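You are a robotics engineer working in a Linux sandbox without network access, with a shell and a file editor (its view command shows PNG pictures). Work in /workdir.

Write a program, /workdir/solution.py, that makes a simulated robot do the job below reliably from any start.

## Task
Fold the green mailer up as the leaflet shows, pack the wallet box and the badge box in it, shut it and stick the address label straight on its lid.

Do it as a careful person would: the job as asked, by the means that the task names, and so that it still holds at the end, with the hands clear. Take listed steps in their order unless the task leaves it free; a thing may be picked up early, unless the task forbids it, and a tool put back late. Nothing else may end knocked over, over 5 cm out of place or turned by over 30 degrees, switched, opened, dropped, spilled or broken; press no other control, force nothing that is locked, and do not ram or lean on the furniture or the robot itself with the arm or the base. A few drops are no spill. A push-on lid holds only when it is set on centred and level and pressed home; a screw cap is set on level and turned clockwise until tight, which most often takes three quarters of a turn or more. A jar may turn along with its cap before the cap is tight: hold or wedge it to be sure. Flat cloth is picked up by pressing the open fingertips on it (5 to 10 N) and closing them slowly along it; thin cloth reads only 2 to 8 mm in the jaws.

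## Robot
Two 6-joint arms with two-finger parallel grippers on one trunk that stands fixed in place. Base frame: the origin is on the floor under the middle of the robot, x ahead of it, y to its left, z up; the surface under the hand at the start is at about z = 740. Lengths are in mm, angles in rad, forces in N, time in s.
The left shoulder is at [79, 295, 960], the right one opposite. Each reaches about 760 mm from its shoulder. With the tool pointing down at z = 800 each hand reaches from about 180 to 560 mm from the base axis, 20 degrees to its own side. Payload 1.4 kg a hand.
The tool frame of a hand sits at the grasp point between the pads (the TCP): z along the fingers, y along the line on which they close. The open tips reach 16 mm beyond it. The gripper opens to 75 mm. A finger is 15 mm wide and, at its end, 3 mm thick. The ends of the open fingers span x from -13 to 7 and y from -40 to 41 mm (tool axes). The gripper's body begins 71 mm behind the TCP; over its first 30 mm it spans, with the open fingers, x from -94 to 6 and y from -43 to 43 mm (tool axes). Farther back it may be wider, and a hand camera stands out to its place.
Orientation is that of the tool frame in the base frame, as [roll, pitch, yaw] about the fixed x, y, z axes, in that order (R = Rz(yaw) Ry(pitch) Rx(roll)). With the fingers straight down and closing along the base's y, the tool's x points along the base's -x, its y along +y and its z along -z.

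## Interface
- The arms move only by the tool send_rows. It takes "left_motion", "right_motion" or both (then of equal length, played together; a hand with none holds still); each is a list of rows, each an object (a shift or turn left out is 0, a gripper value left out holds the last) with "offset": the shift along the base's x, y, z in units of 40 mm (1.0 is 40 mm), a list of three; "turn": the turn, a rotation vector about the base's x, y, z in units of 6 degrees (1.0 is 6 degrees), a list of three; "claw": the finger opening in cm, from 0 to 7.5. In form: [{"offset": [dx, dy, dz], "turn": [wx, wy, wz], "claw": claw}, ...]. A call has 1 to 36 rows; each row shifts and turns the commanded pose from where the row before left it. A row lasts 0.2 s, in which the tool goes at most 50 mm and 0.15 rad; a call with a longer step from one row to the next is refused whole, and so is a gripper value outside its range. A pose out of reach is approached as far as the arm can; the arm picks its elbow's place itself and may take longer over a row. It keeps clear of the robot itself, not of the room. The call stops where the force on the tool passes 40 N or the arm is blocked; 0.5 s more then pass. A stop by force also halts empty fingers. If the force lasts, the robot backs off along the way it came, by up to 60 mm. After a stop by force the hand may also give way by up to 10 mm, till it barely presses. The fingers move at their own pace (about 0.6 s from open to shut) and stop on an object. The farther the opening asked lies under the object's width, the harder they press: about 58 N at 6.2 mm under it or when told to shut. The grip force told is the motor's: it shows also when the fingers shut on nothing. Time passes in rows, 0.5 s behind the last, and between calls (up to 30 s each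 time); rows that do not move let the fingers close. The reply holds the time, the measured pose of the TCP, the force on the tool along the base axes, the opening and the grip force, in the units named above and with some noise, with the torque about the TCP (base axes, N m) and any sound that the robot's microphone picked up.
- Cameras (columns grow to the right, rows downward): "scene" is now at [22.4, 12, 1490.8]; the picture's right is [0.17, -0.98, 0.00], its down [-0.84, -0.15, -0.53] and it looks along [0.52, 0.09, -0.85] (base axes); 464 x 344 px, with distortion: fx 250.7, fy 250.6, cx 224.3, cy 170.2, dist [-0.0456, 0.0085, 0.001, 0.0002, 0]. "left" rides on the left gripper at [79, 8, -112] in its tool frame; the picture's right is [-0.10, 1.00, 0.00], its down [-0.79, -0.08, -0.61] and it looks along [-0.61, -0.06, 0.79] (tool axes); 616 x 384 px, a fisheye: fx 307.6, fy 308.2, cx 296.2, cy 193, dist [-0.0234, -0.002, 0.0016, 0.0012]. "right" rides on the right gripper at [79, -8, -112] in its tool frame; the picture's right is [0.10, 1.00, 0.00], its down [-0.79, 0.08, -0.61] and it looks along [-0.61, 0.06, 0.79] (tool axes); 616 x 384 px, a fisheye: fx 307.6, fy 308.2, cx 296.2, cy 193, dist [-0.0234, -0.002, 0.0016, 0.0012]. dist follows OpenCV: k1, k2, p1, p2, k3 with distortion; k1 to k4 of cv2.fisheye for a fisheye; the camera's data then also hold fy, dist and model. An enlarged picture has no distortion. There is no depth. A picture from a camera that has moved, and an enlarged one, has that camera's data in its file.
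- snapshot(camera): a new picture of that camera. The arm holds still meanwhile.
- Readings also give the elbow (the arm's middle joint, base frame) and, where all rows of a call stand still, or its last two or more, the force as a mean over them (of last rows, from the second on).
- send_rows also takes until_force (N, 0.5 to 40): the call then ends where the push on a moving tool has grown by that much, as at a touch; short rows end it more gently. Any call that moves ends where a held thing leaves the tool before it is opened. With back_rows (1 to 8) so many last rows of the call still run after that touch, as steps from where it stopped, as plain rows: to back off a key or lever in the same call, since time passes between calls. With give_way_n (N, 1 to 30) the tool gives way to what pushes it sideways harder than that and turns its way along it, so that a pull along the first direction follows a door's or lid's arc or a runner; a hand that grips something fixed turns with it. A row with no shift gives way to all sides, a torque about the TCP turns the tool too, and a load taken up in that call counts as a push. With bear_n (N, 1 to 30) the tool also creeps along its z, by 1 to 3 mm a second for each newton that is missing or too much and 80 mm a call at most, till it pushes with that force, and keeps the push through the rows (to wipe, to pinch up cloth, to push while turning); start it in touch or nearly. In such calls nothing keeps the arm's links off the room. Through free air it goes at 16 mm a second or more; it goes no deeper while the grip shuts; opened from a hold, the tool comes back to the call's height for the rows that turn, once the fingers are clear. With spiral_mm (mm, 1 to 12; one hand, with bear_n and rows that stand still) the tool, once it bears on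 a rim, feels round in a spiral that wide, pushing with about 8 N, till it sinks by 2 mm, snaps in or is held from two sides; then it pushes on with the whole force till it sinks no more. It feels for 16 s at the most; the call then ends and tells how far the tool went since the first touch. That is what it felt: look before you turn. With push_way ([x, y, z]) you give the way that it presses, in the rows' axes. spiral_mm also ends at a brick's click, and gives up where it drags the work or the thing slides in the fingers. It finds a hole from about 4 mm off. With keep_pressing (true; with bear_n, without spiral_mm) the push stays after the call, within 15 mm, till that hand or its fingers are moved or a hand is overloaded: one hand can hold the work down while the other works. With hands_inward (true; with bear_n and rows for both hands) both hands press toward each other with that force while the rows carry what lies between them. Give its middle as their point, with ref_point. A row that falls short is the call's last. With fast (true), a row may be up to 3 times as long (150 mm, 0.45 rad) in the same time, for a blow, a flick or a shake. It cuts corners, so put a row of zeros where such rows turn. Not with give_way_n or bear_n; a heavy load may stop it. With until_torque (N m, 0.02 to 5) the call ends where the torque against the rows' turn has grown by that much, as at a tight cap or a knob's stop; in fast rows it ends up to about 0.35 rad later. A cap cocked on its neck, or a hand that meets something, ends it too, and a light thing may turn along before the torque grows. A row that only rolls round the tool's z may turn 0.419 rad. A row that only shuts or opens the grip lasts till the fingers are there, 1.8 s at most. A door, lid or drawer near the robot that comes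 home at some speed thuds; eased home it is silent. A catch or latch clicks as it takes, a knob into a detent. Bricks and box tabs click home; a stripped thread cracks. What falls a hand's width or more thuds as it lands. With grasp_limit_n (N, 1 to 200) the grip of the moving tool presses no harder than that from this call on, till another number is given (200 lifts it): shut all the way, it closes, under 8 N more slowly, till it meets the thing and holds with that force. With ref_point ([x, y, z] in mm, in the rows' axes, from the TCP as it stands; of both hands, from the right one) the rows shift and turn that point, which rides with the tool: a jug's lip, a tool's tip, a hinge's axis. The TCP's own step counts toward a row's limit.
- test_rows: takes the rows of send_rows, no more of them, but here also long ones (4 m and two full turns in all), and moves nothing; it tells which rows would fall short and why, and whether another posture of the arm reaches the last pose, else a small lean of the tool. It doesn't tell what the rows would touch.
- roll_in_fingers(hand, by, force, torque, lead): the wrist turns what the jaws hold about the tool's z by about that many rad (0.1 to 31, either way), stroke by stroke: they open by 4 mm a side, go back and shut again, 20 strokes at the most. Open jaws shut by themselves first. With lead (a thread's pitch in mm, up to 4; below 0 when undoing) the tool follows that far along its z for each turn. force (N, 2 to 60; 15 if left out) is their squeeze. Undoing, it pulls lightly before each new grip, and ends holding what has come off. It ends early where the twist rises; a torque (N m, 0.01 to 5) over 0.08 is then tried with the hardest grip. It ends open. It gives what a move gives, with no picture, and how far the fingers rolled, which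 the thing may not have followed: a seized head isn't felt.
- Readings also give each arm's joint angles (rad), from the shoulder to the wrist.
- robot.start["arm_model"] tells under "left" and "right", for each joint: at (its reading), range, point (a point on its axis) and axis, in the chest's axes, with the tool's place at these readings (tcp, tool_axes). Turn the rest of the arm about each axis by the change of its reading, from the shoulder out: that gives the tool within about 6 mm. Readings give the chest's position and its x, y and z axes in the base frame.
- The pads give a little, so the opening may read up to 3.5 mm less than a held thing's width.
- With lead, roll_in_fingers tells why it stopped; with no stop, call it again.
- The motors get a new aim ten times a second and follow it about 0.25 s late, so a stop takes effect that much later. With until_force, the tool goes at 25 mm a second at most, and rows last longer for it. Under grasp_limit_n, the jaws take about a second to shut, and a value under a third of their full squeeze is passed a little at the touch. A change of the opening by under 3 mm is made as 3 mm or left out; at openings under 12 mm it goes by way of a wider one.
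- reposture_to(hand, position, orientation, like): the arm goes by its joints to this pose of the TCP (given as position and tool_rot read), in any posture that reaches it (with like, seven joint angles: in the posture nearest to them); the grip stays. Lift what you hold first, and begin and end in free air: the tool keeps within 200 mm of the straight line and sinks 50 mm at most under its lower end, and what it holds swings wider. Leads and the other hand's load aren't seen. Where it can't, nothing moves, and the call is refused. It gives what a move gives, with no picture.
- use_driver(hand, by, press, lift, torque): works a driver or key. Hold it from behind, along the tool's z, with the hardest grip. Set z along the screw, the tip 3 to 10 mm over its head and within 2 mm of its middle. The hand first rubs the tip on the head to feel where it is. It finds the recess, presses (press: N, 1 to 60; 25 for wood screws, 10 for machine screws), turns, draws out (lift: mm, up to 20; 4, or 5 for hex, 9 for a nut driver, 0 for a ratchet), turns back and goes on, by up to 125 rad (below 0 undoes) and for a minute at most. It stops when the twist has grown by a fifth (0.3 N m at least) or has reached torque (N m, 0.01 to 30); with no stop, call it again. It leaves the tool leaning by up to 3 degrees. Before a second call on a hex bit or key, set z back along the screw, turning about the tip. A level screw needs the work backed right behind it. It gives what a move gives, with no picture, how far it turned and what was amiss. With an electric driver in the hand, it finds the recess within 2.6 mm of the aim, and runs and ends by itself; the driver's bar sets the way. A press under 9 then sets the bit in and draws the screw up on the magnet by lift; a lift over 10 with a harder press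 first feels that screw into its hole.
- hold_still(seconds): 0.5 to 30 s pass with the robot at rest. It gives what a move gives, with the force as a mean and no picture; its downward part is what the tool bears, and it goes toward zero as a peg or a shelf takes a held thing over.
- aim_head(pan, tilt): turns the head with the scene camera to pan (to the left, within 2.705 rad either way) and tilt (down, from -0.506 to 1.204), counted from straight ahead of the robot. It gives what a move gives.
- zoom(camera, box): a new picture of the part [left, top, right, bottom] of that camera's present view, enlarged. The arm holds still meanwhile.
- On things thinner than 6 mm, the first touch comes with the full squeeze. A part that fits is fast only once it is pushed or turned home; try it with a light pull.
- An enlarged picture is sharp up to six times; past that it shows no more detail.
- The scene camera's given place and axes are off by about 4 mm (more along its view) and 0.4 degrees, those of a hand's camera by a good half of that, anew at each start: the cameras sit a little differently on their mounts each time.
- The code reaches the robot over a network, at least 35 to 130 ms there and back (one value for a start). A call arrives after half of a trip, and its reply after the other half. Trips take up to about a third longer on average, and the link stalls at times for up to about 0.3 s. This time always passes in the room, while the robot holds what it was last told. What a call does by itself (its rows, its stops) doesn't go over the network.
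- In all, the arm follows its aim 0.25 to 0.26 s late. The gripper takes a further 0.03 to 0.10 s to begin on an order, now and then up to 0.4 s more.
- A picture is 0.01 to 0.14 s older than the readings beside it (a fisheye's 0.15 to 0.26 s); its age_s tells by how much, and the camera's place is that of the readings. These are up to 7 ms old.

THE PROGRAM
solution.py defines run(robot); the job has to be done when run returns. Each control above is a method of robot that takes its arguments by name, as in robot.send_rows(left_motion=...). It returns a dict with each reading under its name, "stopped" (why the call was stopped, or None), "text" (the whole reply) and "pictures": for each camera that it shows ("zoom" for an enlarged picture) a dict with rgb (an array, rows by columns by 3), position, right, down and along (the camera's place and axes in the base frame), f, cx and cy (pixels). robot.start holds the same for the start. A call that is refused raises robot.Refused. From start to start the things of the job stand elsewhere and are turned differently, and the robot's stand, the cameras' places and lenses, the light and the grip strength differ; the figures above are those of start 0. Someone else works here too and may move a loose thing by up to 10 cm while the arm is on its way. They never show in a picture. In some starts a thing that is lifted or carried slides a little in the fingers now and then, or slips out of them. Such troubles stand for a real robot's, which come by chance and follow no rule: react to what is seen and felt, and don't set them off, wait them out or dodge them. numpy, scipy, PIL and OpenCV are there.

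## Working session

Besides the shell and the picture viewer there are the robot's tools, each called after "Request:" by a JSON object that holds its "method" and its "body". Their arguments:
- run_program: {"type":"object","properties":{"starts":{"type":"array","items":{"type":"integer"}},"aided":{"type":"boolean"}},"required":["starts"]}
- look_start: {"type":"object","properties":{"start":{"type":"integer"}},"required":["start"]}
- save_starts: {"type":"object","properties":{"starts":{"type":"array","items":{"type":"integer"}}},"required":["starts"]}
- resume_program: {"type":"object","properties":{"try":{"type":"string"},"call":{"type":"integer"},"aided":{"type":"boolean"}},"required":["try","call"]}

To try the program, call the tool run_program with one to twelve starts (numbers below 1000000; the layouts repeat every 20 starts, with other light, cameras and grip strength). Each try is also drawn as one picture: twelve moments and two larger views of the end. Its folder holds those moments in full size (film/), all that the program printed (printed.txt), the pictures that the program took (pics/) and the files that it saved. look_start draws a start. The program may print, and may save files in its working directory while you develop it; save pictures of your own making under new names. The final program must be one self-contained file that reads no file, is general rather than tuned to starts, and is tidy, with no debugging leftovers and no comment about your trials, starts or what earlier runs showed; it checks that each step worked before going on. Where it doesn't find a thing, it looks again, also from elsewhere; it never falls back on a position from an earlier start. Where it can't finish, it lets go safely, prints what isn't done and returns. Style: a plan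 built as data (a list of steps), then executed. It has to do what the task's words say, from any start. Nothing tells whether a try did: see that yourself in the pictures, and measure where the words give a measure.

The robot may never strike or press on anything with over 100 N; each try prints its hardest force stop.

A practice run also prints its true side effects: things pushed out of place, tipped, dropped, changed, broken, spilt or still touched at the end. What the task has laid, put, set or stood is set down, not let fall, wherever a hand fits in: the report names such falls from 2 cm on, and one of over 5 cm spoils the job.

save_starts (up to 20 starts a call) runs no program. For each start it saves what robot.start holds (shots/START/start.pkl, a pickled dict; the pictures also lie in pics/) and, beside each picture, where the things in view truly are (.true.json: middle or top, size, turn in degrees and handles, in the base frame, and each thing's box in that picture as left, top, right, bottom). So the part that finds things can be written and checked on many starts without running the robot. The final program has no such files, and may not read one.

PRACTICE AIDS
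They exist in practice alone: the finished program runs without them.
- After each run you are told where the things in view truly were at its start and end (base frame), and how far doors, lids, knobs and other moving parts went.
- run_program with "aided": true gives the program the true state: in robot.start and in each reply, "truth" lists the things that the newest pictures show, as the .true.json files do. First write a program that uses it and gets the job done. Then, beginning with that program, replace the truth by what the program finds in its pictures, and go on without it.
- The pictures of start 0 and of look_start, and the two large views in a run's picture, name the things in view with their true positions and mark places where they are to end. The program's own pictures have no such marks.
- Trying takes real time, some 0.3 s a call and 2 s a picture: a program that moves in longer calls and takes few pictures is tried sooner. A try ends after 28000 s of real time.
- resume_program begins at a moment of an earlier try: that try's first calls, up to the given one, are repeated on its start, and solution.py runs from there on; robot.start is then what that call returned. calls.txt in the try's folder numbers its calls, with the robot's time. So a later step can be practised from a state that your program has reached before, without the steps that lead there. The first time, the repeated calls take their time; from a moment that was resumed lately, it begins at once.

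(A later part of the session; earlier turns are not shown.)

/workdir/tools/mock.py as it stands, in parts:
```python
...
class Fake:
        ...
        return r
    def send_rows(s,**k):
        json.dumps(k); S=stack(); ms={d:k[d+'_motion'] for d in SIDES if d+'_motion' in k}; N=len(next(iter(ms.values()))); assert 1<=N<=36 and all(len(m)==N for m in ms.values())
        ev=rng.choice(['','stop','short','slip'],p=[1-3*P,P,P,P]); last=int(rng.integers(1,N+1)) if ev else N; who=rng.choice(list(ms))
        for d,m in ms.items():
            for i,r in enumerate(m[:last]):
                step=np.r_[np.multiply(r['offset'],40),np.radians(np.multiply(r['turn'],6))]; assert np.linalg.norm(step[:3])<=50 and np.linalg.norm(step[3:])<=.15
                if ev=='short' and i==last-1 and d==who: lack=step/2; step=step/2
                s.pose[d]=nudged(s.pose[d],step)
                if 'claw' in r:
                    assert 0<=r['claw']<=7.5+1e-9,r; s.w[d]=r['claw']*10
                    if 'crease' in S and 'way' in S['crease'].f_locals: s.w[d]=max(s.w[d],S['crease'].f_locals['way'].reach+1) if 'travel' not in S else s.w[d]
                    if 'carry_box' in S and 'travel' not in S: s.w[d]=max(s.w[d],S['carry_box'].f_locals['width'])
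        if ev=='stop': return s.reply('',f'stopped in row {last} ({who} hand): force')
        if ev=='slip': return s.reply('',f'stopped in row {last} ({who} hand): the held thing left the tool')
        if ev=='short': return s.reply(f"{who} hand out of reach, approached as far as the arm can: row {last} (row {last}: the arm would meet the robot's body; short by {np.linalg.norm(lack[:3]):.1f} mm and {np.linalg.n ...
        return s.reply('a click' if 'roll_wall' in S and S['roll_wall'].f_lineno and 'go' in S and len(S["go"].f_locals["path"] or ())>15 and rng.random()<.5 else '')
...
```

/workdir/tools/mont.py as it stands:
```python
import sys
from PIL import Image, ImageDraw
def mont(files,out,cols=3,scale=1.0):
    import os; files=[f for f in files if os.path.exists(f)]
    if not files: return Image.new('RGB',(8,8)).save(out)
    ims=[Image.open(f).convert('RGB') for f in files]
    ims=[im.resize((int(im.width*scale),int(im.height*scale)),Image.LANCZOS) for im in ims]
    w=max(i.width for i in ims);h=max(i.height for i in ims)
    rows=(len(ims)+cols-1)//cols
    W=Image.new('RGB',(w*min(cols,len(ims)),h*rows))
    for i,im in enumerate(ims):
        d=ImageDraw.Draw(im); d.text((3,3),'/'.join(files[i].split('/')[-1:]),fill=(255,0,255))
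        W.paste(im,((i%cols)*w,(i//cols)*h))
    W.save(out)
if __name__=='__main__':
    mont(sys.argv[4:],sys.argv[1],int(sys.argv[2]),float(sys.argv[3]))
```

```bash
cd /workdir; cat dev/c_sight.py; cat dev/c_model.py | sed -n 1,201p
```

```text
# ---------------------------------------------------------------- seeing how the mailer is folded

HINGES = list(PANELS)[1:]


def panel_faces(name):
    """The faces of a panel, anticlockwise from outside, and how green each is: cut edges are pale, and slots dark."""
    outline = PANELS[name][1]
    creases = [(at[:2], out[:2]) for other, (parent, _, at, out) in PANELS.items()
               if parent and name in (other, parent)]
    faces = [([(*p, CARD) for p in outline], 1), ([(*p, 0) for p in outline[::-1]], 1)]
    if name == "base":
        faces += [([(x + a, b, CARD + 0.1) for a, b in ((-2, -9), (2, -9), (2, 8), (-2, 8))], 0) for x in (-77, 77)]
    for a, b in zip(outline, np.roll(outline, -1, 0)):
        creased = any(abs((a - at) @ out) + abs((b - at) @ out) < 3 for at, out in creases)
        faces.append(([(*a, 0), (*b, 0), (*b, CARD), (*a, CARD)], 1 if creased else 0.3))
    return [(list(PANELS).index(name), corners + corners[-1:] * (8 - len(corners)), green) for corners, green in faces]


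OWNERS, CORNERS, GREEN = map(np.array, zip(*[face for name in PANELS for face in panel_faces(name)]))


def ramp(value, low, high):
    return np.clip((value - low) / (high - low), 0, 1).astype(np.float32)


def wood_colour(pixels):
    """The table's colour among pixels that aren't green. The floor may look warm too, but much less so."""
    warmth, total = pixels[:, 0] - pixels[:, 2], pixels.sum(1) + 15
    warm = (warmth > 0.045 * total) & (warmth < 0.3 * total) & (total > 200)
    if not warm.any():
        return np.array([180, 160, 125])
    return np.median(pixels[warm & (warmth > 0.5 * np.percentile(warmth[warm], 80))], 0)


class Tints:
    """For each pixel, how surely it shows green card, something yellow, dark or white, or the wooden table."""

    def __init__(self, view):
        image, self.known = cv2.GaussianBlur(view.rgb.astype(np.float32), (0, 0), 0.5), view.hidden == 0
        lead = (image[..., 1] - image[..., ::2].max(-1)) / (image.sum(-1) + 15)
        full = np.median(lead[lead > 0.04]) if (lead > 0.04).any() else 0.12
        self.green = ramp(lead / max(full, 0.08), 0.1, 0.7)
        ratio = (image + 5) / (wood_colour(image[lead < 0.01]) + 5)
        cool, light = np.log(ratio[..., 2] / ratio[..., 0]), ratio.mean(-1)
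        self.yellow = ramp(-cool, 0.35, 0.65) * ramp(light, 0.25, 0.4)
        self.dark = ramp(light, 0.8, 0.45) * ramp(cool - np.minimum(light - 0.4, 0), 0.05, 0.2) * (1 - self.green)
        self.white = ramp(light, 0.7, 0.95) * ramp(cool, 0.12, 0.24) * (1 - self.green)
        self.wood = np.clip(1 - self.green - self.yellow - self.dark - self.white, 0, 1) * ramp(light, 0.25, 0.4)

    def votes(self, tint):
        """For each pixel: 1 for the tint, -1 for card or table, 0 for what is hidden or may be print."""
        return (getattr(self, tint) - self.wood - self.green * (tint != "green")) * self.known


def closed(mask, size):
    return cv2.morphologyEx(mask, cv2.MORPH_CLOSE, cv2.getStructuringElement(cv2.MORPH_ELLIPSE, (size, size)))


def opened(mask, size):
    return 1 - closed(1 - mask, size)


def draw(view, mailer):
    """Where an enlarged picture would show the mailer's green."""
    frames = inv(view.pose) @ np.array([mailer.frames[name] for name in PANELS])
    corners = carry(frames[OWNERS], CORNERS)
    normals = np.cross(corners[:, 1] - corners[:, 0], corners[:, 2] - corners[:, 1])
    offsets = (normals * corners[:, 0]).sum(1)
    at = corners[..., :2] / corners[..., 2:] * view.focal + view.centre
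    size = view.rgb.shape[1::-1]
    low, high = np.clip(at.min(1), 0, size).astype(int), np.clip(at.max(1) + 2, 0, size).astype(int)
    u, v = [((np.arange(n) - c) / f).astype(np.float32) for n, c, f in zip(size, view.centre, view.focal)]
    nearness, green = np.zeros((2, *size[::-1]), np.float32)
    for i in np.flatnonzero((offsets < 0) & (high > low).all(1)):
        (left, top), (right, bottom) = low[i], high[i]
        inside = np.zeros((bottom - top, right - left), np.uint8)
        cv2.fillConvexPoly(inside, np.round((at[i] - low[i]) * 16).astype(np.int32), 1, shift=4)
        a, b, c = (normals[i] / offsets[i]).tolist()
        near = np.minimum(a * u[left:right] + (b * v[top:bottom, None] + c), 1 / corners[i, :, 2].min(),
                          dtype=np.float32)
        shown = (inside > 0) & (near > nearness[top:bottom, left:right])
        np.copyto(nearness[top:bottom, left:right], near, where=shown)
        np.copyto(green[top:bottom, left:right], GREEN[i], where=shown)
    return green


class Fit:
    """Matches the mailer's model to an enlarged picture. A state is x, y, yaw and the angle of each crease.

    Where the picture is marked, the leaflet is behind the mailer: white isn't card there, and green may be print."""

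    STEPS = np.r_[0.6, 0.6, 0.25, [0.5 if name in ("back wall", "lid") else 1.0 for name in HINGES]]
    LEAST = np.array([-4 if "wall" in name else -24 for name in HINGES])

    def __init__(self, view, expected, unsure, latched):
        tints = Tints(view)
        others = closed(opened(np.clip(2 * (tints.yellow + tints.dark + tints.white * tints.known), 0, 1), 5), 15)
        self.view, self.seen, self.bare = view, tints.green, 1 - cv2.dilate(others, np.ones((3, 3)))
        self.floor = -tints.known.astype(np.float32)
        self.expected = np.r_[expected.place[:2, 3], yaw_of(expected.place), [expected.angles[name] for name in HINGES]]
        self.spread = np.r_[200, 200, 60, [50 if name in unsure else 4 for name in HINGES]]
        self.loose = [3 + i for i, name in enumerate(HINGES) if name not in latched]
        # The outside of the lid is printed, so only its outline counts once it shows.
        self.grain = 15 if expected.angles["lid"] > 45 else 1
        self.seen = closed(self.seen, self.grain)

    def drawn(self, state):
        green = draw(self.view, self.mailer(state))
        return closed(green, self.grain) if self.grain > 1 else green

    @staticmethod
    def mailer(state):
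        return Mailer(flat(*state[:3]), dict(zip(HINGES, state[3:])))

    def wrong(self, drawn, blur):
        return cv2.GaussianBlur(np.maximum(drawn - self.seen, self.floor) * self.bare, (0, 0), blur)

    def misfit(self, state, blur):
        every = max(1, int(blur))
        return self.wrong(self.drawn(state), blur)[::every, ::every].ravel() * every * 0.45

    def cost(self, state):
        wrong = self.misfit(state, 1.0)
        return wrong @ wrong + 8 * np.log1p(((state - self.expected) / self.spread) ** 2 / 8).sum()

    def refine(self, state, free, blurs):
        state = state.copy()
        for blur in blurs:
            probes = np.diag(self.STEPS * blur)[free]
            jac = np.array([(self.misfit(state + d, blur) - self.misfit(state - d, blur)) / (2 * d.sum())
                            for d in probes])
            for _ in range(3):
                off = ((state - self.expected) / self.spread)[free]
                pull = 1 / (1 + off**2 / 8) / self.spread[free] ** 2
                change = np.linalg.solve(jac @ jac.T + np.diag(pull + 0.1 / probes.sum(1) ** 2),
                                         -jac @ self.misfit(state, blur) - pull * off * self.spread[free])
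                state[free] += change
                state[3:] = state[3:].clip(self.LEAST, 145)
        return state

    def sweep(self, state, index):
        """The best state that differs from this one in a single crease."""
        angles = np.r_[state[index], np.arange(self.LEAST[index - 3] // 6 * 6 + 6, 110, 3.0)]
        return min((np.r_[state[:index], angle, state[index + 1:]] for angle in angles), key=self.cost)

    def best(self, shifts):
        """How badly the best state fits, and its mailer; shifts (x, y and rad) tell where to begin."""
        place, unsure = [0, 1, 2], [i for i in self.loose if self.spread[i] > 10]
        guesses = [self.expected + np.r_[x, y, np.degrees(yaw), np.zeros(len(HINGES))] for x, y, yaw in shifts]
        state = min((self.refine(guess, place, (12, 6, 3)) for guess in guesses), key=self.cost)
        for swept in (unsure, unsure, self.loose):
            for index in swept:
                state = self.sweep(state, index)
            state = min(state, self.refine(state, place + self.loose, (3, 1.5)), key=self.cost)
        drawn = self.drawn(state)
        wrong = self.wrong(drawn, 1.5) * cv2.dilate(drawn, np.ones((13, 13)))
        return (wrong**2).sum() / ((drawn * self.bare).sum() + 1), self.mailer(state)


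# ---------------------------------------------------------------- the mailer in space

def mailer_panels():
    """Each panel's parent, outline on the flat blank, and a point on and the way across its crease."""
    def box(x0, x1, y0, y1):
        return [(x0, y0), (x1, y0), (x1, y1), (x0, y1)]

    panels = {
        "base": (None, box(-83.1, 83.1, -51.5, 51.5), (0, 0), (0, 1)),
        "front wall": ("base", box(-80, 80, -110.3, -51.5), (0, -51.5), (0, -1)),
        "back wall": ("base", box(-80, 80, 51.5, 111), (0, 51.5), (0, 1)),
        "lid": ("back wall", box(-72, 72, 111, 210.5), (0, 111), (0, 1)),
        "flap": ("lid", [(-67.5, 210.5), (67.5, 210.5), (67.5, 248), (61, 258), (50, 262), (-50, 262), (-61, 258),
                         (-67.5, 248)], (0, 210.5), (0, 1))}
    ear = [(79.8, 54.5), (127.3, 55.5), (127.3, 92.7), (102.5, 107), (79.8, 108.4)]
    right_half = {
        "front ear": ("front wall", [(x, -y) for x, y in ear[::-1]], (79.8, -80)),
        "back ear": ("back wall", ear, (79.8, 80)),
        "outer wall": ("base", box(83.1, 142.3, -52.7, 52.7), (83.1, 0)),
        "wall top": ("outer wall", box(142.3, 149.1, -50, 50), (142.3, 0)),
        "inner wall": ("wall top", [(149.1, -48.5), (206, -45.7), (206, 45.7), (149.1, 48.5)], (149.1, 0)),
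        "wing": ("lid", [(71.5, 113), (86, 116), (100, 126), (121.7, 155), (121.7, 185.3), (71.5, 203)], (71.5, 160))}
    for side, way in (("left", -1), ("right", 1)):
        for name, (parent, outline, (x, y)) in right_half.items():
            panels[f"{side} {name}"] = (parent if parent in panels else f"{side} {parent}",
                                        [(way * a, b) for a, b in outline[::way]], (way * x, y), (way, 0))
    return {name: (parent, np.array(outline, float), np.array([*at, CARD / 2]), np.array([*out, 0.0]))
            for name, (parent, outline, at, out) in panels.items()}


PANELS = mailer_panels()
WAY = {"left": -1, "right": 1}


class Solid:
    """A convex outline with a thickness: from low to high along the z of its frame."""

    def __init__(self, name, frame, outline, low, high):
        self.name, self.frame, self.outline, self.low, self.high = name, frame, np.array(outline, float), low, high
        edges = np.roll(self.outline, -1, 0) - self.outline
        normals = np.c_[unit(edges[:, ::-1] * (1, -1)), np.zeros(len(edges))]
        planes = np.vstack([normals, UP]) @ frame[:3, :3].T
        offsets = np.r_[(normals[:, :2] * self.outline).sum(1), (low + high) / 2] + planes @ frame[:3, 3]
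        self.planes, self.offsets = planes.astype(np.float32), offsets.astype(np.float32)[:, None]

    def corners(self):
        return carry(self.frame, [(x, y, z) for z in (self.low, self.high) for x, y in self.outline])

    def distance(self, points):
        """How far points lie outside it (roughly, near its corners)."""
        d = self.planes @ np.reshape(points, (-1, 3)).T - self.offsets
        aside, over = d[:-1].max(0), np.abs(d[-1]) - (self.high - self.low) / 2
        outside = np.sqrt(np.maximum(aside, 0) ** 2 + np.maximum(over, 0) ** 2)
        return (outside + np.minimum(np.maximum(aside, over), 0)).reshape(np.shape(points)[:-1])


def block(name, frame, size, low=0.0):
    x, y = size[0] / 2, size[1] / 2
    return Solid(name, frame, [(-x, -y), (x, -y), (x, y), (-x, y)], low, size[2])


class Mailer:
    """Where the mailer lies and how far (degrees) each crease is folded."""

    def __init__(self, place, angles=None):
        self.place, self.angles = place, {name: 0.0 for name in PANELS} | (angles or {})
        self.frames = {None: place}
        for name, (parent, _, at, out) in PANELS.items():
            self.frames[name] = self.frames[parent] @ about(at, np.cross(out, UP), self.angles[name])

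    def folded(self, angles):
        return Mailer(self.place, self.angles | angles)

    def moved(self, place):
        return Mailer(place, self.angles)

    def at(self, panel, x, y, z=CARD / 2):
        """Where a point of the flat blank is now."""
        return carry(self.frames[panel], (x, y, z))

    def way(self, direction, panel="base"):
        return np.asarray(direction, float) @ self.frames[panel][:3, :3].T

    def solids(self):
        return [Solid(name, self.frames[name], outline, 0, CARD) for name, (_, outline, _, _) in PANELS.items()]


# ---------------------------------------------------------------- keeping clear

def hand_balls():
    """Balls (x, y, z, radius) in the tool frame that fill one shut finger, and those that fill the rest of a hand."""
    finger = []
    for z in (15, 8, 0, -9, -20, -32, -45):
        radius = np.interp(z, (-45, -5, 16), (11, 3, 1.25))
        low, high = np.interp(z, (-45, -20, 16), (-70, -38, -4)) + 1.4 * radius, 7 - radius
        finger += [(x, radius, z, radius) for x in np.linspace(low, high, int((high - low) / 14) + 2)]
    body = [(x, y, -72, 17) for x in (-9, -44, -78) for y in (-28, 0, 28)]
    body += [(-44, 0, -105, 31), (-44, 0, -135, 31), (-44, 0, -166, 36), (8, 0, -122, 10), (32, 0, -122, 10),
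             (56, 0, -122, 10), (84, 0, -121, 22)]
    return np.array(finger), np.array(body, float)


FINGER, BODY = hand_balls()
FINGERS = 2 * len(FINGER)
ARM_RADII = np.array([35, 40, 36, 36, 38, 48, 42, 42])
RADII = np.r_[FINGER[:, 3], FINGER[:, 3], BODY[:, 3], ARM_RADII]
# The gap wanted around each ball: small near the fingertips, which are meant to touch things.
WANTED = np.r_[np.tile(0.2 * np.linalg.norm(FINGER[:, :3] - TIP, axis=1), 2).clip(0, 10),
               [12] * len(BODY), [15] * len(ARM_RADII)]
# Toward the other arm the robot wants more room around each wrist motor.
SHY = RADII + 22 * (np.arange(len(RADII)) == FINGERS + len(BODY))
TOP = block("table", pose(), (4000, 4000, TABLE))
ROBOT = [block("robot", pose((0, 0, 0)), (312, 860, 905))] + \
        [block("robot", pose((60, y, 0)), (90, 90, 1000), low=880) for y in (-300, 300)]
COARSE = np.r_[0:FINGERS:3, FINGERS:len(RADII)]
AMPLE = 1.5


def balls(arm, tools, width):
    """The middles of the balls that fill an arm, for tool poses and an opening."""
    own = np.vstack([(FINGER[:, :3] + (0, width / 2, 0)) * (1, way, 1) for way in (1, -1)] + [BODY[:, :3]])
    root, elbow, knuckle, _, motor = np.moveaxis(arm.forward(arm.solve(tools)[0])[1], -2, 0)
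    links = [motor] + [knuckle + (elbow - knuckle) * t for t in np.linspace(0, 1, 5)]
    links += [elbow + (root - elbow) * t for t in (0.3, 0.6)]
    return np.concatenate([carry(tools, own), np.stack(links, -2)], -2)


def filling(arm, tools, width=0.0):
    """Balls (x, y, z, radius) that fill an arm in all of some poses."""
    points = balls(arm, tools, width)[..., COARSE, :].reshape(-1, 3)
    return np.c_[points, np.resize(SHY[COARSE], len(points))]


def ease(arm, tools, width, solids, touched=(), tips=False, other=None):
    """How easily an arm takes tool poses: 1 where joints and gaps have the room wanted, below 0 where they lack it.

    The fingers may meet the solids named in touched, and with tips their ends may meet anything.
    other is the other arm's filling."""
    shape, tools = tools.shape[:-2], tools.reshape(-1, 4, 4)
    q, room = arm.solve(tools)
    score = np.min([np.minimum(room / 0.2, AMPLE)] + [0.2 + np.abs(q - bad).max(1) / 0.4 for bad in arm.shunned], 0)
    left = np.flatnonzero(score > -0.5)
    points = np.swapaxes(balls(arm, tools[left], width), 0, 1).astype(np.float32)
    wanted = WANTED if tips else np.maximum(WANTED, 10)
    for solid in [TOP, *ROBOT, *solids]:
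        counted = wanted > 1.5
        counted[:FINGERS] &= solid.name not in touched
        counted[-2:] &= solid.name != "robot"
        gaps = solid.distance(points[counted]) - RADII[counted, None]
        found = ((gaps - 8) / 24 if solid.name == "robot" else gaps / wanted[counted, None]).min(0)
        score[left] = np.minimum(score[left], found)
        if tips and (found < -0.5).any():
            left, points = left[found > -0.5], points[:, found > -0.5]
    for ball in COARSE if other is not None and len(left) else ():
        low, high = points[ball].min(0), points[ball].max(0)
        near = other[np.linalg.norm(other[:, :3] - other[:, :3].clip(low, high), axis=1) < other[:, 3] + SHY[ball] + 32]
        if len(near):
            apart = (cdist(near[:, :3], points[ball]) - near[:, 3:]).min(0)
            score[left] = np.minimum(score[left], (apart - SHY[ball] - 8) / 16)
    return score.reshape(shape)


def strongest(arm, tool):
    """The hardest downward push at a pose: the arm is aimed beyond it, neither too far nor into the robot."""
    q = arm.solve(tool)[0]
    _, points, axes = arm.chain(q)
    levers = np.cross(axes, carry(tool, TIP) - points)
    wind = -levers[:, 2] / arm.STIFFNESS
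    forces = np.linspace(0, min(112 / np.linalg.norm(wind @ levers), 0.38 / np.linalg.norm(wind @ axes)), 12)
    aims = arm.forward(q + forces[:, None] * wind)[0]
    return forces[(ROBOT[0].distance(balls(arm, aims, 0)) - RADII)[:, :-2].min(1) > 8].max(initial=2)


def all_rotations(steepest=80):
    """Tool rotations, evenly spread, that lean from straight down by at most so many degrees."""
    rots = []
    for lean in range(0, steepest + 1, 10):
        for heading in np.linspace(0, 360, max(1, round(30 * np.sin(np.radians(lean)))), endpoint=False):
            rots += list(turn(UP, heading) @ turn((0, 1, 0), lean) @ turn(UP, np.arange(0, 360, 20) - heading)
                         @ pointing())
    return np.array(rots)


def thread(scores, rots, step=25):
    """The best chain of rotations, one for each row of scores, with no turn over step degrees between two rows."""
    usable = np.flatnonzero(scores.max(0) > min(0, scores.max(1).min() - 0.1))
    scores, flat_rots = scores[:, usable], rots[usable].reshape(-1, 9).astype(np.float32)
    turns = np.degrees(np.arccos(np.clip((flat_rots @ flat_rots.T - 1) / 2, -1, 1)))
    turns = np.where(turns > step, 1e4, turns * 0.004)
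    costs, trail = np.exp(-3 * scores.clip(-2)), []
    total = costs[0]
    for cost in costs[1:]:
        options = total[:, None] + turns
        trail.append(options.argmin(0))
        total = options.min(0) + cost
    chain = [total.argmin()]
    for back in trail[::-1]:
        chain.insert(0, back[chain[0]])
    return usable[chain], scores[np.arange(len(chain)), chain].min()
```

```bash
cd /workdir; cat dev/x_dev.py; ls runs | grep -E '^(120|11[0-3])_' | tr '\n' ' '; ls runs/120_start80* 2>/dev/null | head -40; nproc
```

```text
FINE=[False]
_move=Rig.move
def _logged(rig,paths,step=30.0,slips=0,**o):
    o['slips']=slips
    fr=sys._getframe(1); tag=fr.f_code.co_name
    n=len(next(iter(paths.values())))
    groups=[{s:p[i:i+1] for s,p in paths.items()} for i in range(n)] if FINE[0] and tag not in('travel','press','let_go') else [paths]
    for g in groups:
        try: _move(rig,g,step,**o)
        finally:
            for s in g:
                if tag not in('travel','let_go','press') or np.linalg.norm(rig.arms[s].miss())>9: brief(rig,s,tag)
Rig.move=_logged
_last=['']
def brief(rig,side,tag):
    a=rig.arms[side]; F=inv(HANDS[0].mailer.place) if HANDS else np.eye(4); R=F[:3,:3]; I=lambda v:','.join(str(int(round(x))) for x in v)
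    now=set(re.sub(r'\.\d','',rig.robot.angles()).replace(', ',',').replace('] ',']').split()); d=' '.join(sorted(now-set(_last[0]))); _last[0]=now
    log(rig.robot.calls,tag[:5],side[0],I(carry(F,a.tip())),'m'+I(R@a.miss()),'f'+I(R@a.push()),f'w{a.width:.0f}',d)
import re
HANDS=[]
_need=Hands.need
def need(h,score,what):
    if type(h) is Hands: log('  need',what,round(float(score),2))
    _need(h,score,what)
Hands.need=need
TN={n:n for n in PANELS}|{'flap':'tuck flap','left wing':'left lid wing','right wing':'right lid wing'}
short=lambda n:''.join(w[0] for w in n.split()).upper()
PICS=[]
_best=Fit.best
def best(f,shifts):
    r=_best(f,shifts); PICS.append((f.view,r[0],r[1])); return r
Fit.best=best
def seen(h,tag,c0,m=None):
    R=h.rig.robot; t=R.truth
    tr={n:t[TN[n]]['now'] for n in PANELS if 'now' in t.get(TN[n],{}) and t[TN[n]]['call']>c0}
    m=t.get('green mailer',{})
    old=getattr(h,'_ang',{}); h._ang=dict(h.mailer.angles)
    log(tag,' '.join(f"{short(n)}={a:.0f}"+(f"({tr[n]:.0f})" if n in tr and abs(tr[n]-a)>3 else '' if n in tr else '?') for n,a in h.mailer.angles.items() if abs(a-old.get(n,0))>3 or abs(tr.get(n,a)-a)>10),h.mailer.place[:2,3].round(),round(yaw_of(h.mailer.place)),m.get('centre'),m.get('yaw'),'fit',','.join(f'{p[1]*1000:.0f}' for p in PICS))
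    if PICS:
        v=PICS[-1][0]; v.mailer=(h.mailer.place,h.mailer.angles); keep(v,f'{R.calls:03d}{tag}')
    PICS.clear()
def wrap_look(f,tag):
    def g(h,*a):
        c0=h.rig.robot.calls
        try: f(h,*a)
        finally: seen(h,tag,c0)
    return g
look=wrap_look(look,'SEEN'); look_at_lid=wrap_look(look_at_lid,'LID')
def off(h,name,place,per=180):
    t=h.rig.robot.truth.get(name)
    log('AT',name,place[:2,3].round(),round(yaw_of(place)),t and (place[:2,3]-t['centre'][:2]).round(),t and round(wrap(yaw_of(place)-t['yaw'],per),1),t and t['tilt'])
_fb=find_box
def find_box(h,n): _fb(h,n); off(h,n,h.things[n].frame)
_fl=find_label
def find_label(h): _fl(h); off(h,'address label',h.label,360)
_co=come_over
def come_over(h,n,tool,claw):
    if type(h) is not Hands: return _co(h,n,tool,claw)
    c=h.rig.robot.calls; _l=h.rig.look
    def lk(cam): v=_l(cam); keep(v,f'{c:03d}over'); return v
    h.rig.look=lk
    try: d=_co(h,n,tool,claw)
    finally: del h.rig.look
    log('  over',gap(h.things[n].frame,d@h.things[n].frame)*[1,1,1,57,57,57]); return d
_match=match
def match(view,votes,corners,guess):
    r=_match(view,votes,corners,guess); fr=sys._getframe(1)
    if fr.f_code.co_name=='aim_label':
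        L=fr.f_locals; R=L['rig'].robot; t=R.truth.get('address label'); M=R.truth.get('green mailer'); keep(view,f'{R.calls:03d}aim')
        log('  AIM',R.calls,L['view'].camera,'fit',round(L['misfit'],3),'share',round(r[1],2),'seen',carry(inv(L['mailer'].place),r[0][:3,3]),round(wrap(yaw_of(r[0])-yaw_of(L['mailer'].place),180),1),
            'true',*((carry(inv(flat(*M['centre'][:2],M['yaw'])),t['centre']),round(wrap(t['yaw']-M['yaw'],180),1),t['tilt'],R.calls-t['call'],'M',M['centre'],M['yaw'],L['mailer'].place[:2,3],round(yaw_of(L['mailer'].place),1)) if t and M else ()))
    return r
_drag=drag
def drag(h,goal):
    if type(h) is Hands: log('  DRAG to',goal[:2,3].round(),round(yaw_of(goal)))
    _drag(h,goal)
_attempt=attempt
STOP=[None]; PLAN=[]
def attempt(h,step):
    R=h.rig.robot
    if STOP[0] and STOP[0] in step.what: raise Trouble('STOP')
    if h.mailer is not None: HANDS[:]=[h]; h.left_groups=len(PLAN); save(f'{R.calls:03d}',rig=h.rig,hands=h)
    log('==',R.calls,step.what,f"t{R.last.get('clock',0):.0f} cpu{time.process_time():.0f}")
    ok=_attempt(h,step)
    if step.what.startswith('find'): log('edges',h.near,h.left,'leaflet',h.things['leaflet'].frame[:2,3],round(yaw_of(h.things['leaflet'].frame))); keep(h.rig.scene,'scene')
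    if 'pack' in step.what or 'label' in step.what:
        n='address label' if 'label' in step.what else step.act[1]; t=R.truth.get(n); M=R.truth.get('green mailer')
        if t and M: log('  IN',n,carry(inv(flat(*M['centre'][:2],M['yaw'])),t['centre']),wrap(t['yaw']-M['yaw'],180),t['tilt'],t['foot_top_z'])
    return ok
def print(*a): log('PRINT',*a); sys.stdout.write(' '.join(map(str,a))[:150]+'\n')
def go(robot,path=None,stop=None,fine=False,first=None,pre=None):
    STOP[0]=stop; FINE[0]=fine; PLAN[:]=make_plan()
    h=resume(robot,path) if path else Hands(Rig(Spy(robot)))
    if path: del PLAN[:-h.left_groups]
    while first and first not in PLAN[0][0].what: del PLAN[0][0]
    if pre: pre(h)
    try: execute(h,PLAN); print('DONE')
    except (Trouble,robot.Refused) as t: h.clear(); print('STOPPED',t)
    except Exception as e: log(traceback.format_exc()); print('CRASH',repr(e))
    h.left_groups=len(PLAN); save(f'{h.rig.robot.calls:03d}x',rig=h.rig,hands=h)
    if PLAN: away(h)
def store(h,name): save(name,rig=h.rig,hands=h)
def resume(robot,path):
    d=restore(robot,path); rig=d['rig']
    for s,a in rig.arms.items():
        if not hasattr(a,'wanted'):
            j=a.chain(np.zeros(6))[1]; a.shoulder=np.r_[j[0,:2],j[1,2]]; a.wanted=np.zeros(3); a.claw=a.width
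    for s,a in rig.arms.items(): a.shunned=getattr(a,'shunned',[]); a.adrift=getattr(a,'adrift',False); a.posture=list(robot.start[s+'_joint angles'])
    if not hasattr(rig,'head_error'):
        P=inv(rig.scene_error)@rig.scene.pose; rig.scene.told=P; rig.scene.camera='scene'; rig.head_error=inv(P)@rig.scene.pose; rig.pan=0
    h=d.get('hands') or Hands(rig,Mailer(d['blank'])); HANDS[:]=[h]
    h.latched=getattr(h,'latched',set(n for s in SIDES if h.mailer.angles[s+' outer wall']>80 for n in (*closed_side(s),'front wall','back wall'))); h.mailer=h.mailer.folded(dict.fromkeys(h.latched,89)); h.room=AMPLE; h.pinch=getattr(h,'pinch',None); h.stuck=getattr(h,'stuck',None); h.floor=getattr(h,'floor',CARD); h.near=getattr(h,'near',290); h.left=getattr(h,'left',594)
    h.things={n:Solid(s.name,s.frame,s.outline,s.low,s.high) for n,s in h.things.items()}; h.mailer=Mailer(h.mailer.place,h.mailer.angles)
    return h
def true_things(h):
    t=h.rig.robot.truth
    for n in ('wallet box','badge box','label feeder'):
        if n in t: x=t[n]; h.things[n]=block(n,flat(*x['centre'][:2],x['yaw']),x['size'])
def shot(h,name,side=None,pts=None):
    m=h.mailer; pts=carry(m.place,[(-110,-70,0),(-110,70,90),(110,70,0),(110,-70,90)] if pts is None else pts)
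    keep(h.rig.zoom(h.rig.scene,pts),name+'_s'); log('  shot',name,h.rig.robot.angles())
    if side: keep(h.rig.look(side),name+'_h')
def variant():
    import fcntl
    with open('/workdir/dev/variant.txt','r+') as f:
        fcntl.flock(f,fcntl.LOCK_EX); w=f.read().split(); f.seek(0); f.truncate(); f.write(' '.join(w[1:] or w))
    log('VARIANT',w[0]); return w[0]
def away(h):
    h.rig.robot.aim_head(pan=2.5,tilt=-0.4)
110_start400 110_start401 110_start403 110_start404 110_start405 110_start407 110_start408 110_start409 110_start412 110_start415 110_start417 110_start419 111_start500 111_start501 111_start502 111_start504 111_start505 111_start506 111_start510 111_start511 111_start513 111_start514 111_start516 111_start518 112_start602 112_start603 112_start604 112_start605 112_start606 112_start607 112_start608 112_start609 112_start610 112_start611 112_start612 112_start615 113_start700 113_start701 113_start702 113_start703 113_start704 113_start705 113_start709 113_start710 113_start711 113_start712 113_start715 113_start719 120_start800 120_start802 120_start803 120_start805 120_start806 120_start808 120_start813 120_start815 120_start816 120_start817 120_start818 120_start819 runs/120_start800:
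042.pkl
042over.png
042over.view
056SEEN.png
056SEEN.view
060.pkl
094.pkl
094SEEN.png
094SEEN.view
116.pkl
116SEEN.png
116SEEN.view
129SEEN.png
129SEEN.view
140.pkl
140SEEN.png
140SEEN.view
152SEEN.png
152SEEN.view
163.pkl
163SEEN.png
163SEEN.view
174.pkl
174SEEN.png
174SEEN.view
184.pkl
184SEEN.png
184SEEN.view
194.pkl
194SEEN.png
194SEEN.view
204.pkl
204SEEN.png
204SEEN.view
218SEEN.png
218SEEN.view
228.pkl
228SEEN.png
228SEEN.view
2
```

```bash
cd /workdir; L=""; for s in 900 902 903 904 905 907 908 909 910 911; do f=$(ls runs/123_start$s/pics/*_zoom.png | tail -1); cp $f /tmp/end_$s.png; L="$L /tmp/end_$s.png"; done; python3 - <<'E'
import cv2,numpy as np
ims=[]
for s in (900,902,903,904,905,907,908,909,910,911):
    im=cv2.imread(f'/tmp/end_{s}.png'); im=cv2.rotate(im,cv2.ROTATE_180); im=im[130:520,110:510].copy()
    cv2.putText(im,str(s),(5,20),0,0.7,(255,0,255),2); ims.append(cv2.resize(im,(320,312)))
ims+= [np.zeros_like(ims[0])]*2
cv2.imwrite('/tmp/ends.png',np.vstack([np.hstack(ims[i:i+4]) for i in (0,4,8)]))
E
```

```text
(no output)
```

View /tmp/ends.png

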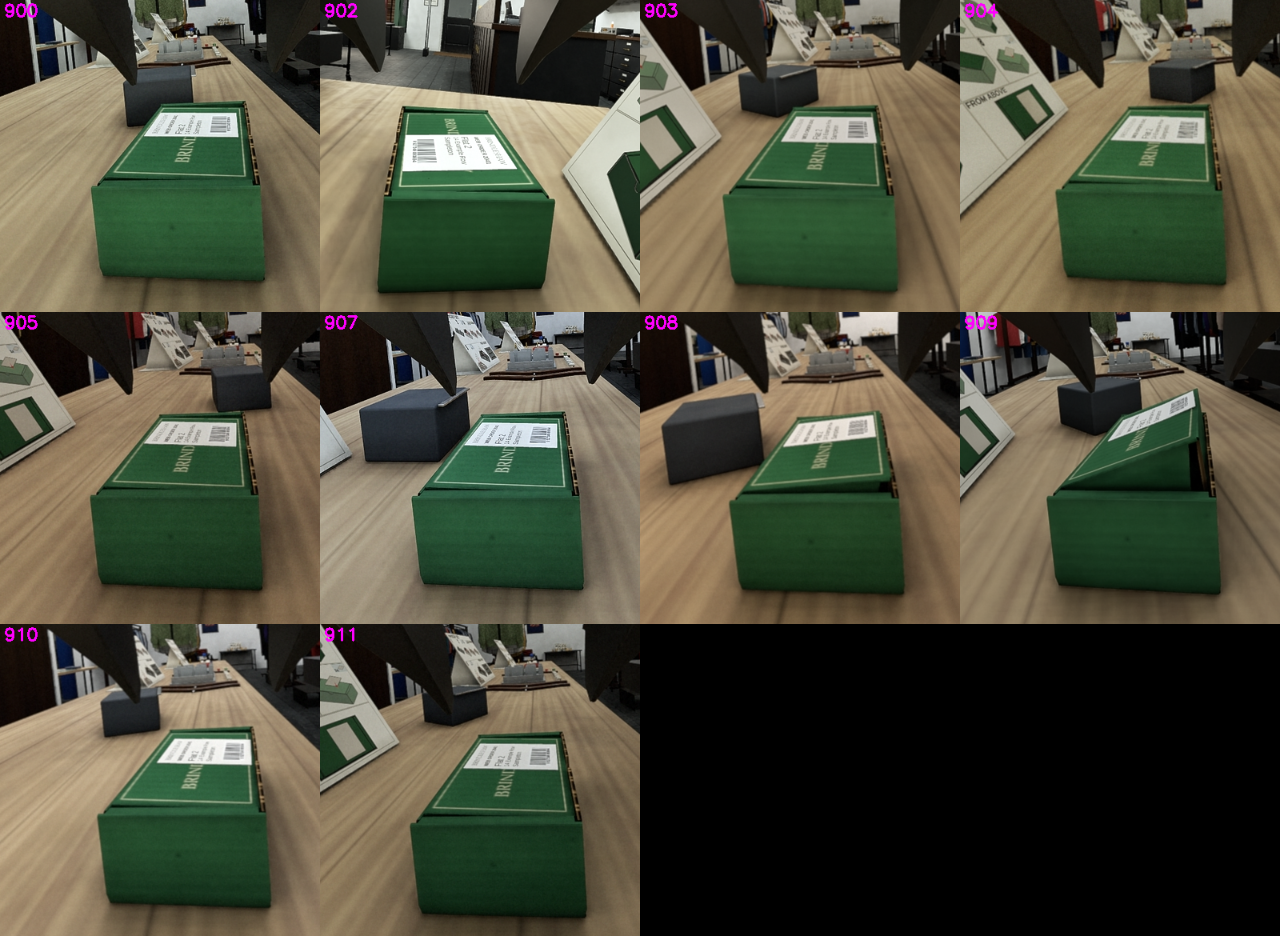

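```bash
cd /workdir; cat tools/build.sh; cat runs/123_start906/printed.txt runs/123_start901/printed.txt runs/123_start908/printed.txt| cut -c1-400; cd runs/123_start906/pics; ls *.png | tail -40 | tr '\n' ' '; python3 /workdir/tools/mont.py /tmp/m906.png 5 0.42 $(ls *_zoom.png | tail -20)
```

```text
#!/bin/bash
cd /workdir/dev; cat "$@" > ../solution.py; cd ..; python3 -m py_compile solution.py && date
Trying to fold the right wing: there is no room to hold the mailer down.
Stopped, as 4 tries to bend the lid down have failed. Not done: fold the flap; fold the flap; fold the left wing; fold the right wing; bend the lid down; fold the flap again; tuck the flap in; press the lid home; lay the label on the lid; smooth the label down; bend the lid down; fold the flap again; tuck the flap in; press the lid home.
Stopped, as 4 tries to close the left side have failed. Not done: crease the left inner wall; tip the back wall upright; tip the front wall upright; close the left side; crease the right inner wall; close the right side; pack the wallet box; pack the badge box; fold the flap; fold the flap; fold the left wing; fold the right wing; bend the lid down; fold the flap again; tuck the flap in; press the
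Trying to bend the lid down: a wing stands on its side wall.
Trying to bend the lid down: a wing stands on its side wall.
The mailer is packed, shut and labelled.
264_zoom.png 275_zoom.png 295_zoom.png 310_zoom.png 317_zoom.png 324_zoom.png 345_zoom.png 377_zoom.png 381_zoom.png 406_zoom.png 410_zoom.png 412_left.png 423_zoom.png 424_zoom.png 426_left.png 436_zoom.png 437_zoom.png 460_zoom.png 479_zoom.png 483_zoom.png 503_zoom.png 519_zoom.png 521_left.png 522_zoom.png 554_zoom.png 556_left.png 557_zoom.png 590_zoom.png 592_left.png 593_zoom.png 596_zoom.png 610_zoom.png 612_left.png 613_zoom.png 629_zoom.png 631_left.png 632_zoom.png 648_zoom.png 650_left.png 651_zoom.png 
```

View /tmp/m906.png

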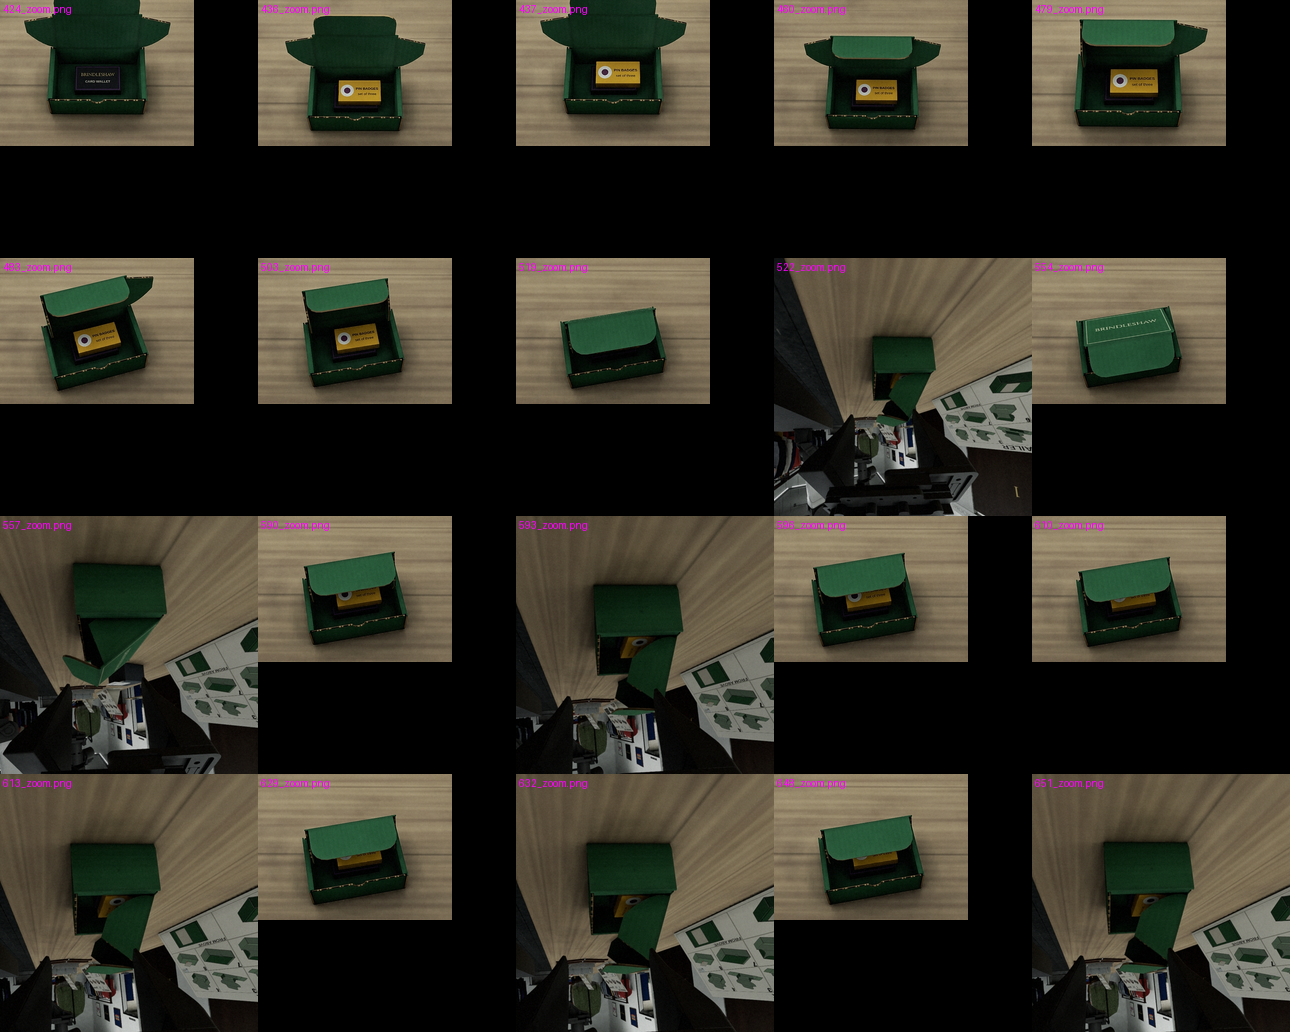

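```bash
cd /workdir/runs/123_start906; python3 - <<'E'
import cv2,numpy as np
ims=[]
for s in (522,557,593,613,632,651):
    im=cv2.imread(f'pics/{s}_zoom.png'); im=cv2.rotate(im,cv2.ROTATE_180); im=im[130:520,110:510].copy()
    im=np.clip((im/255.)**0.7*290,0,255).astype(np.uint8)
    cv2.putText(im,str(s),(5,20),0,0.7,(255,0,255),2); ims.append(im)
cv2.imwrite('/tmp/l906.png',np.vstack([np.hstack(ims[i:i+3]) for i in (0,3)]))
E
grep -n "" calls.txt | sed -n '455,600p' | awk '{print $1,$2,$4}' | sed 's/^[0-9]*://; s/send_rows//' | tr '\n' ';'; ls film
```

```text
455 1649.0 ;456 1649.8 ;457 1650.7 ;458 1651.5 ;459 1662.2 hold_still;460 1664.7 ;461 1669.8 ;462 1671.8 ;463 1678.3 ;464 1678.5 zoom;465 1686.0 ;466 1686.1 snapshot;467 1686.2 zoom;468 1699.9 ;469 1707.5 ;470 1710.7 ;471 1716.8 ;472 1717.6 ;473 1718.5 ;474 1720.5 ;475 1722.2 ;476 1723.2 ;477 1724.2 ;478 1725.4 ;479 1726.4 ;480 1727.6 ;481 1728.6 ;482 1729.7 ;483 1730.7 ;484 1731.7 ;485 1732.8 ;486 1733.8 ;487 1734.9 ;488 1735.9 ;489 1737.2 ;490 1738.3 ;491 1739.3 ;492 1744.2 ;493 1754.9 hold_still;494 1757.0 ;495 1762.8 ;496 1764.8 ;497 1771.3 ;498 1771.4 zoom;499 1778.5 ;500 1778.6 snapshot;501 1778.8 zoom;502 1792.3 ;503 1799.9 ;504 1803.0 ;505 1811.0 ;506 1811.8 ;507 1812.7 ;508 1813.5 ;509 1815.3 ;510 1816.6 ;511 1817.8 ;512 1819.1 ;513 1820.3 ;514 1821.6 ;515 1822.8 ;516 1824.1 ;517 1825.3 ;518 1826.5 ;519 1828.2 ;520 1829.5 ;521 1830.7 ;522 1832.4 ;523 1833.6 ;524 1834.8 ;525 1836.3 ;526 1837.5 ;527 1838.8 ;528 1849.4 hold_still;529 1852.2 ;530 1863.3 ;531 1865.3 ;532 1872.5 ;533 1872.6 zoom;534 1881.0 ;535 1881.2 snapshot;536 1881.3 zoom;537 1895.0 ;538 1917.9 zoom;539 1927.3 ;540 1930.3 ;541 1936.3 ;542 1937.1 ;543 1938.0 ;544 1939.8 ;545 1941.8 ;546 1942.7 ;547 1953.3 hold_still;548 1955.8 ;549 1961.7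 ;550 1963.8 ;551 1970.3 ;552 1970.4 zoom;553 1978.1 ;554 1978.2 snapshot;555 1978.3 zoom;556 1993.4 ;557 2000.8 ;558 2003.9 ;559 2009.8 ;560 2010.7 ;561 2011.5 ;562 2013.4 ;563 2015.4 ;564 2016.3 ;565 2027.0 hold_still;566 2029.4 ;567 2035.3 ;568 2037.3 ;569 2043.9 ;570 2044.0 zoom;571 2052.1 ;572 2052.2 snapshot;573 2052.4 zoom;574 2067.7 ;575 2075.0 ;576 2078.1 ;577 2084.0 ;578 2084.8 ;579 2085.7 ;580 2087.7 ;581 2089.7 ;582 2090.5 ;583 2101.2 hold_still;584 2103.8 ;585 2109.7 ;586 2111.7 ;587 2118.2 ;588 2118.4 zoom;589 2126.2 ;590 2126.3 snapshot;591 2126.5 zoom;592 2141.6 ;00_0s.png
01_53s.png
02_96s.png
03_142s.png
04_244s.png
05_425s.png
06_710s.png
07_887s.png
08_1104s.png
09_1371s.png
10_1792s.png
11_2142s.png
```

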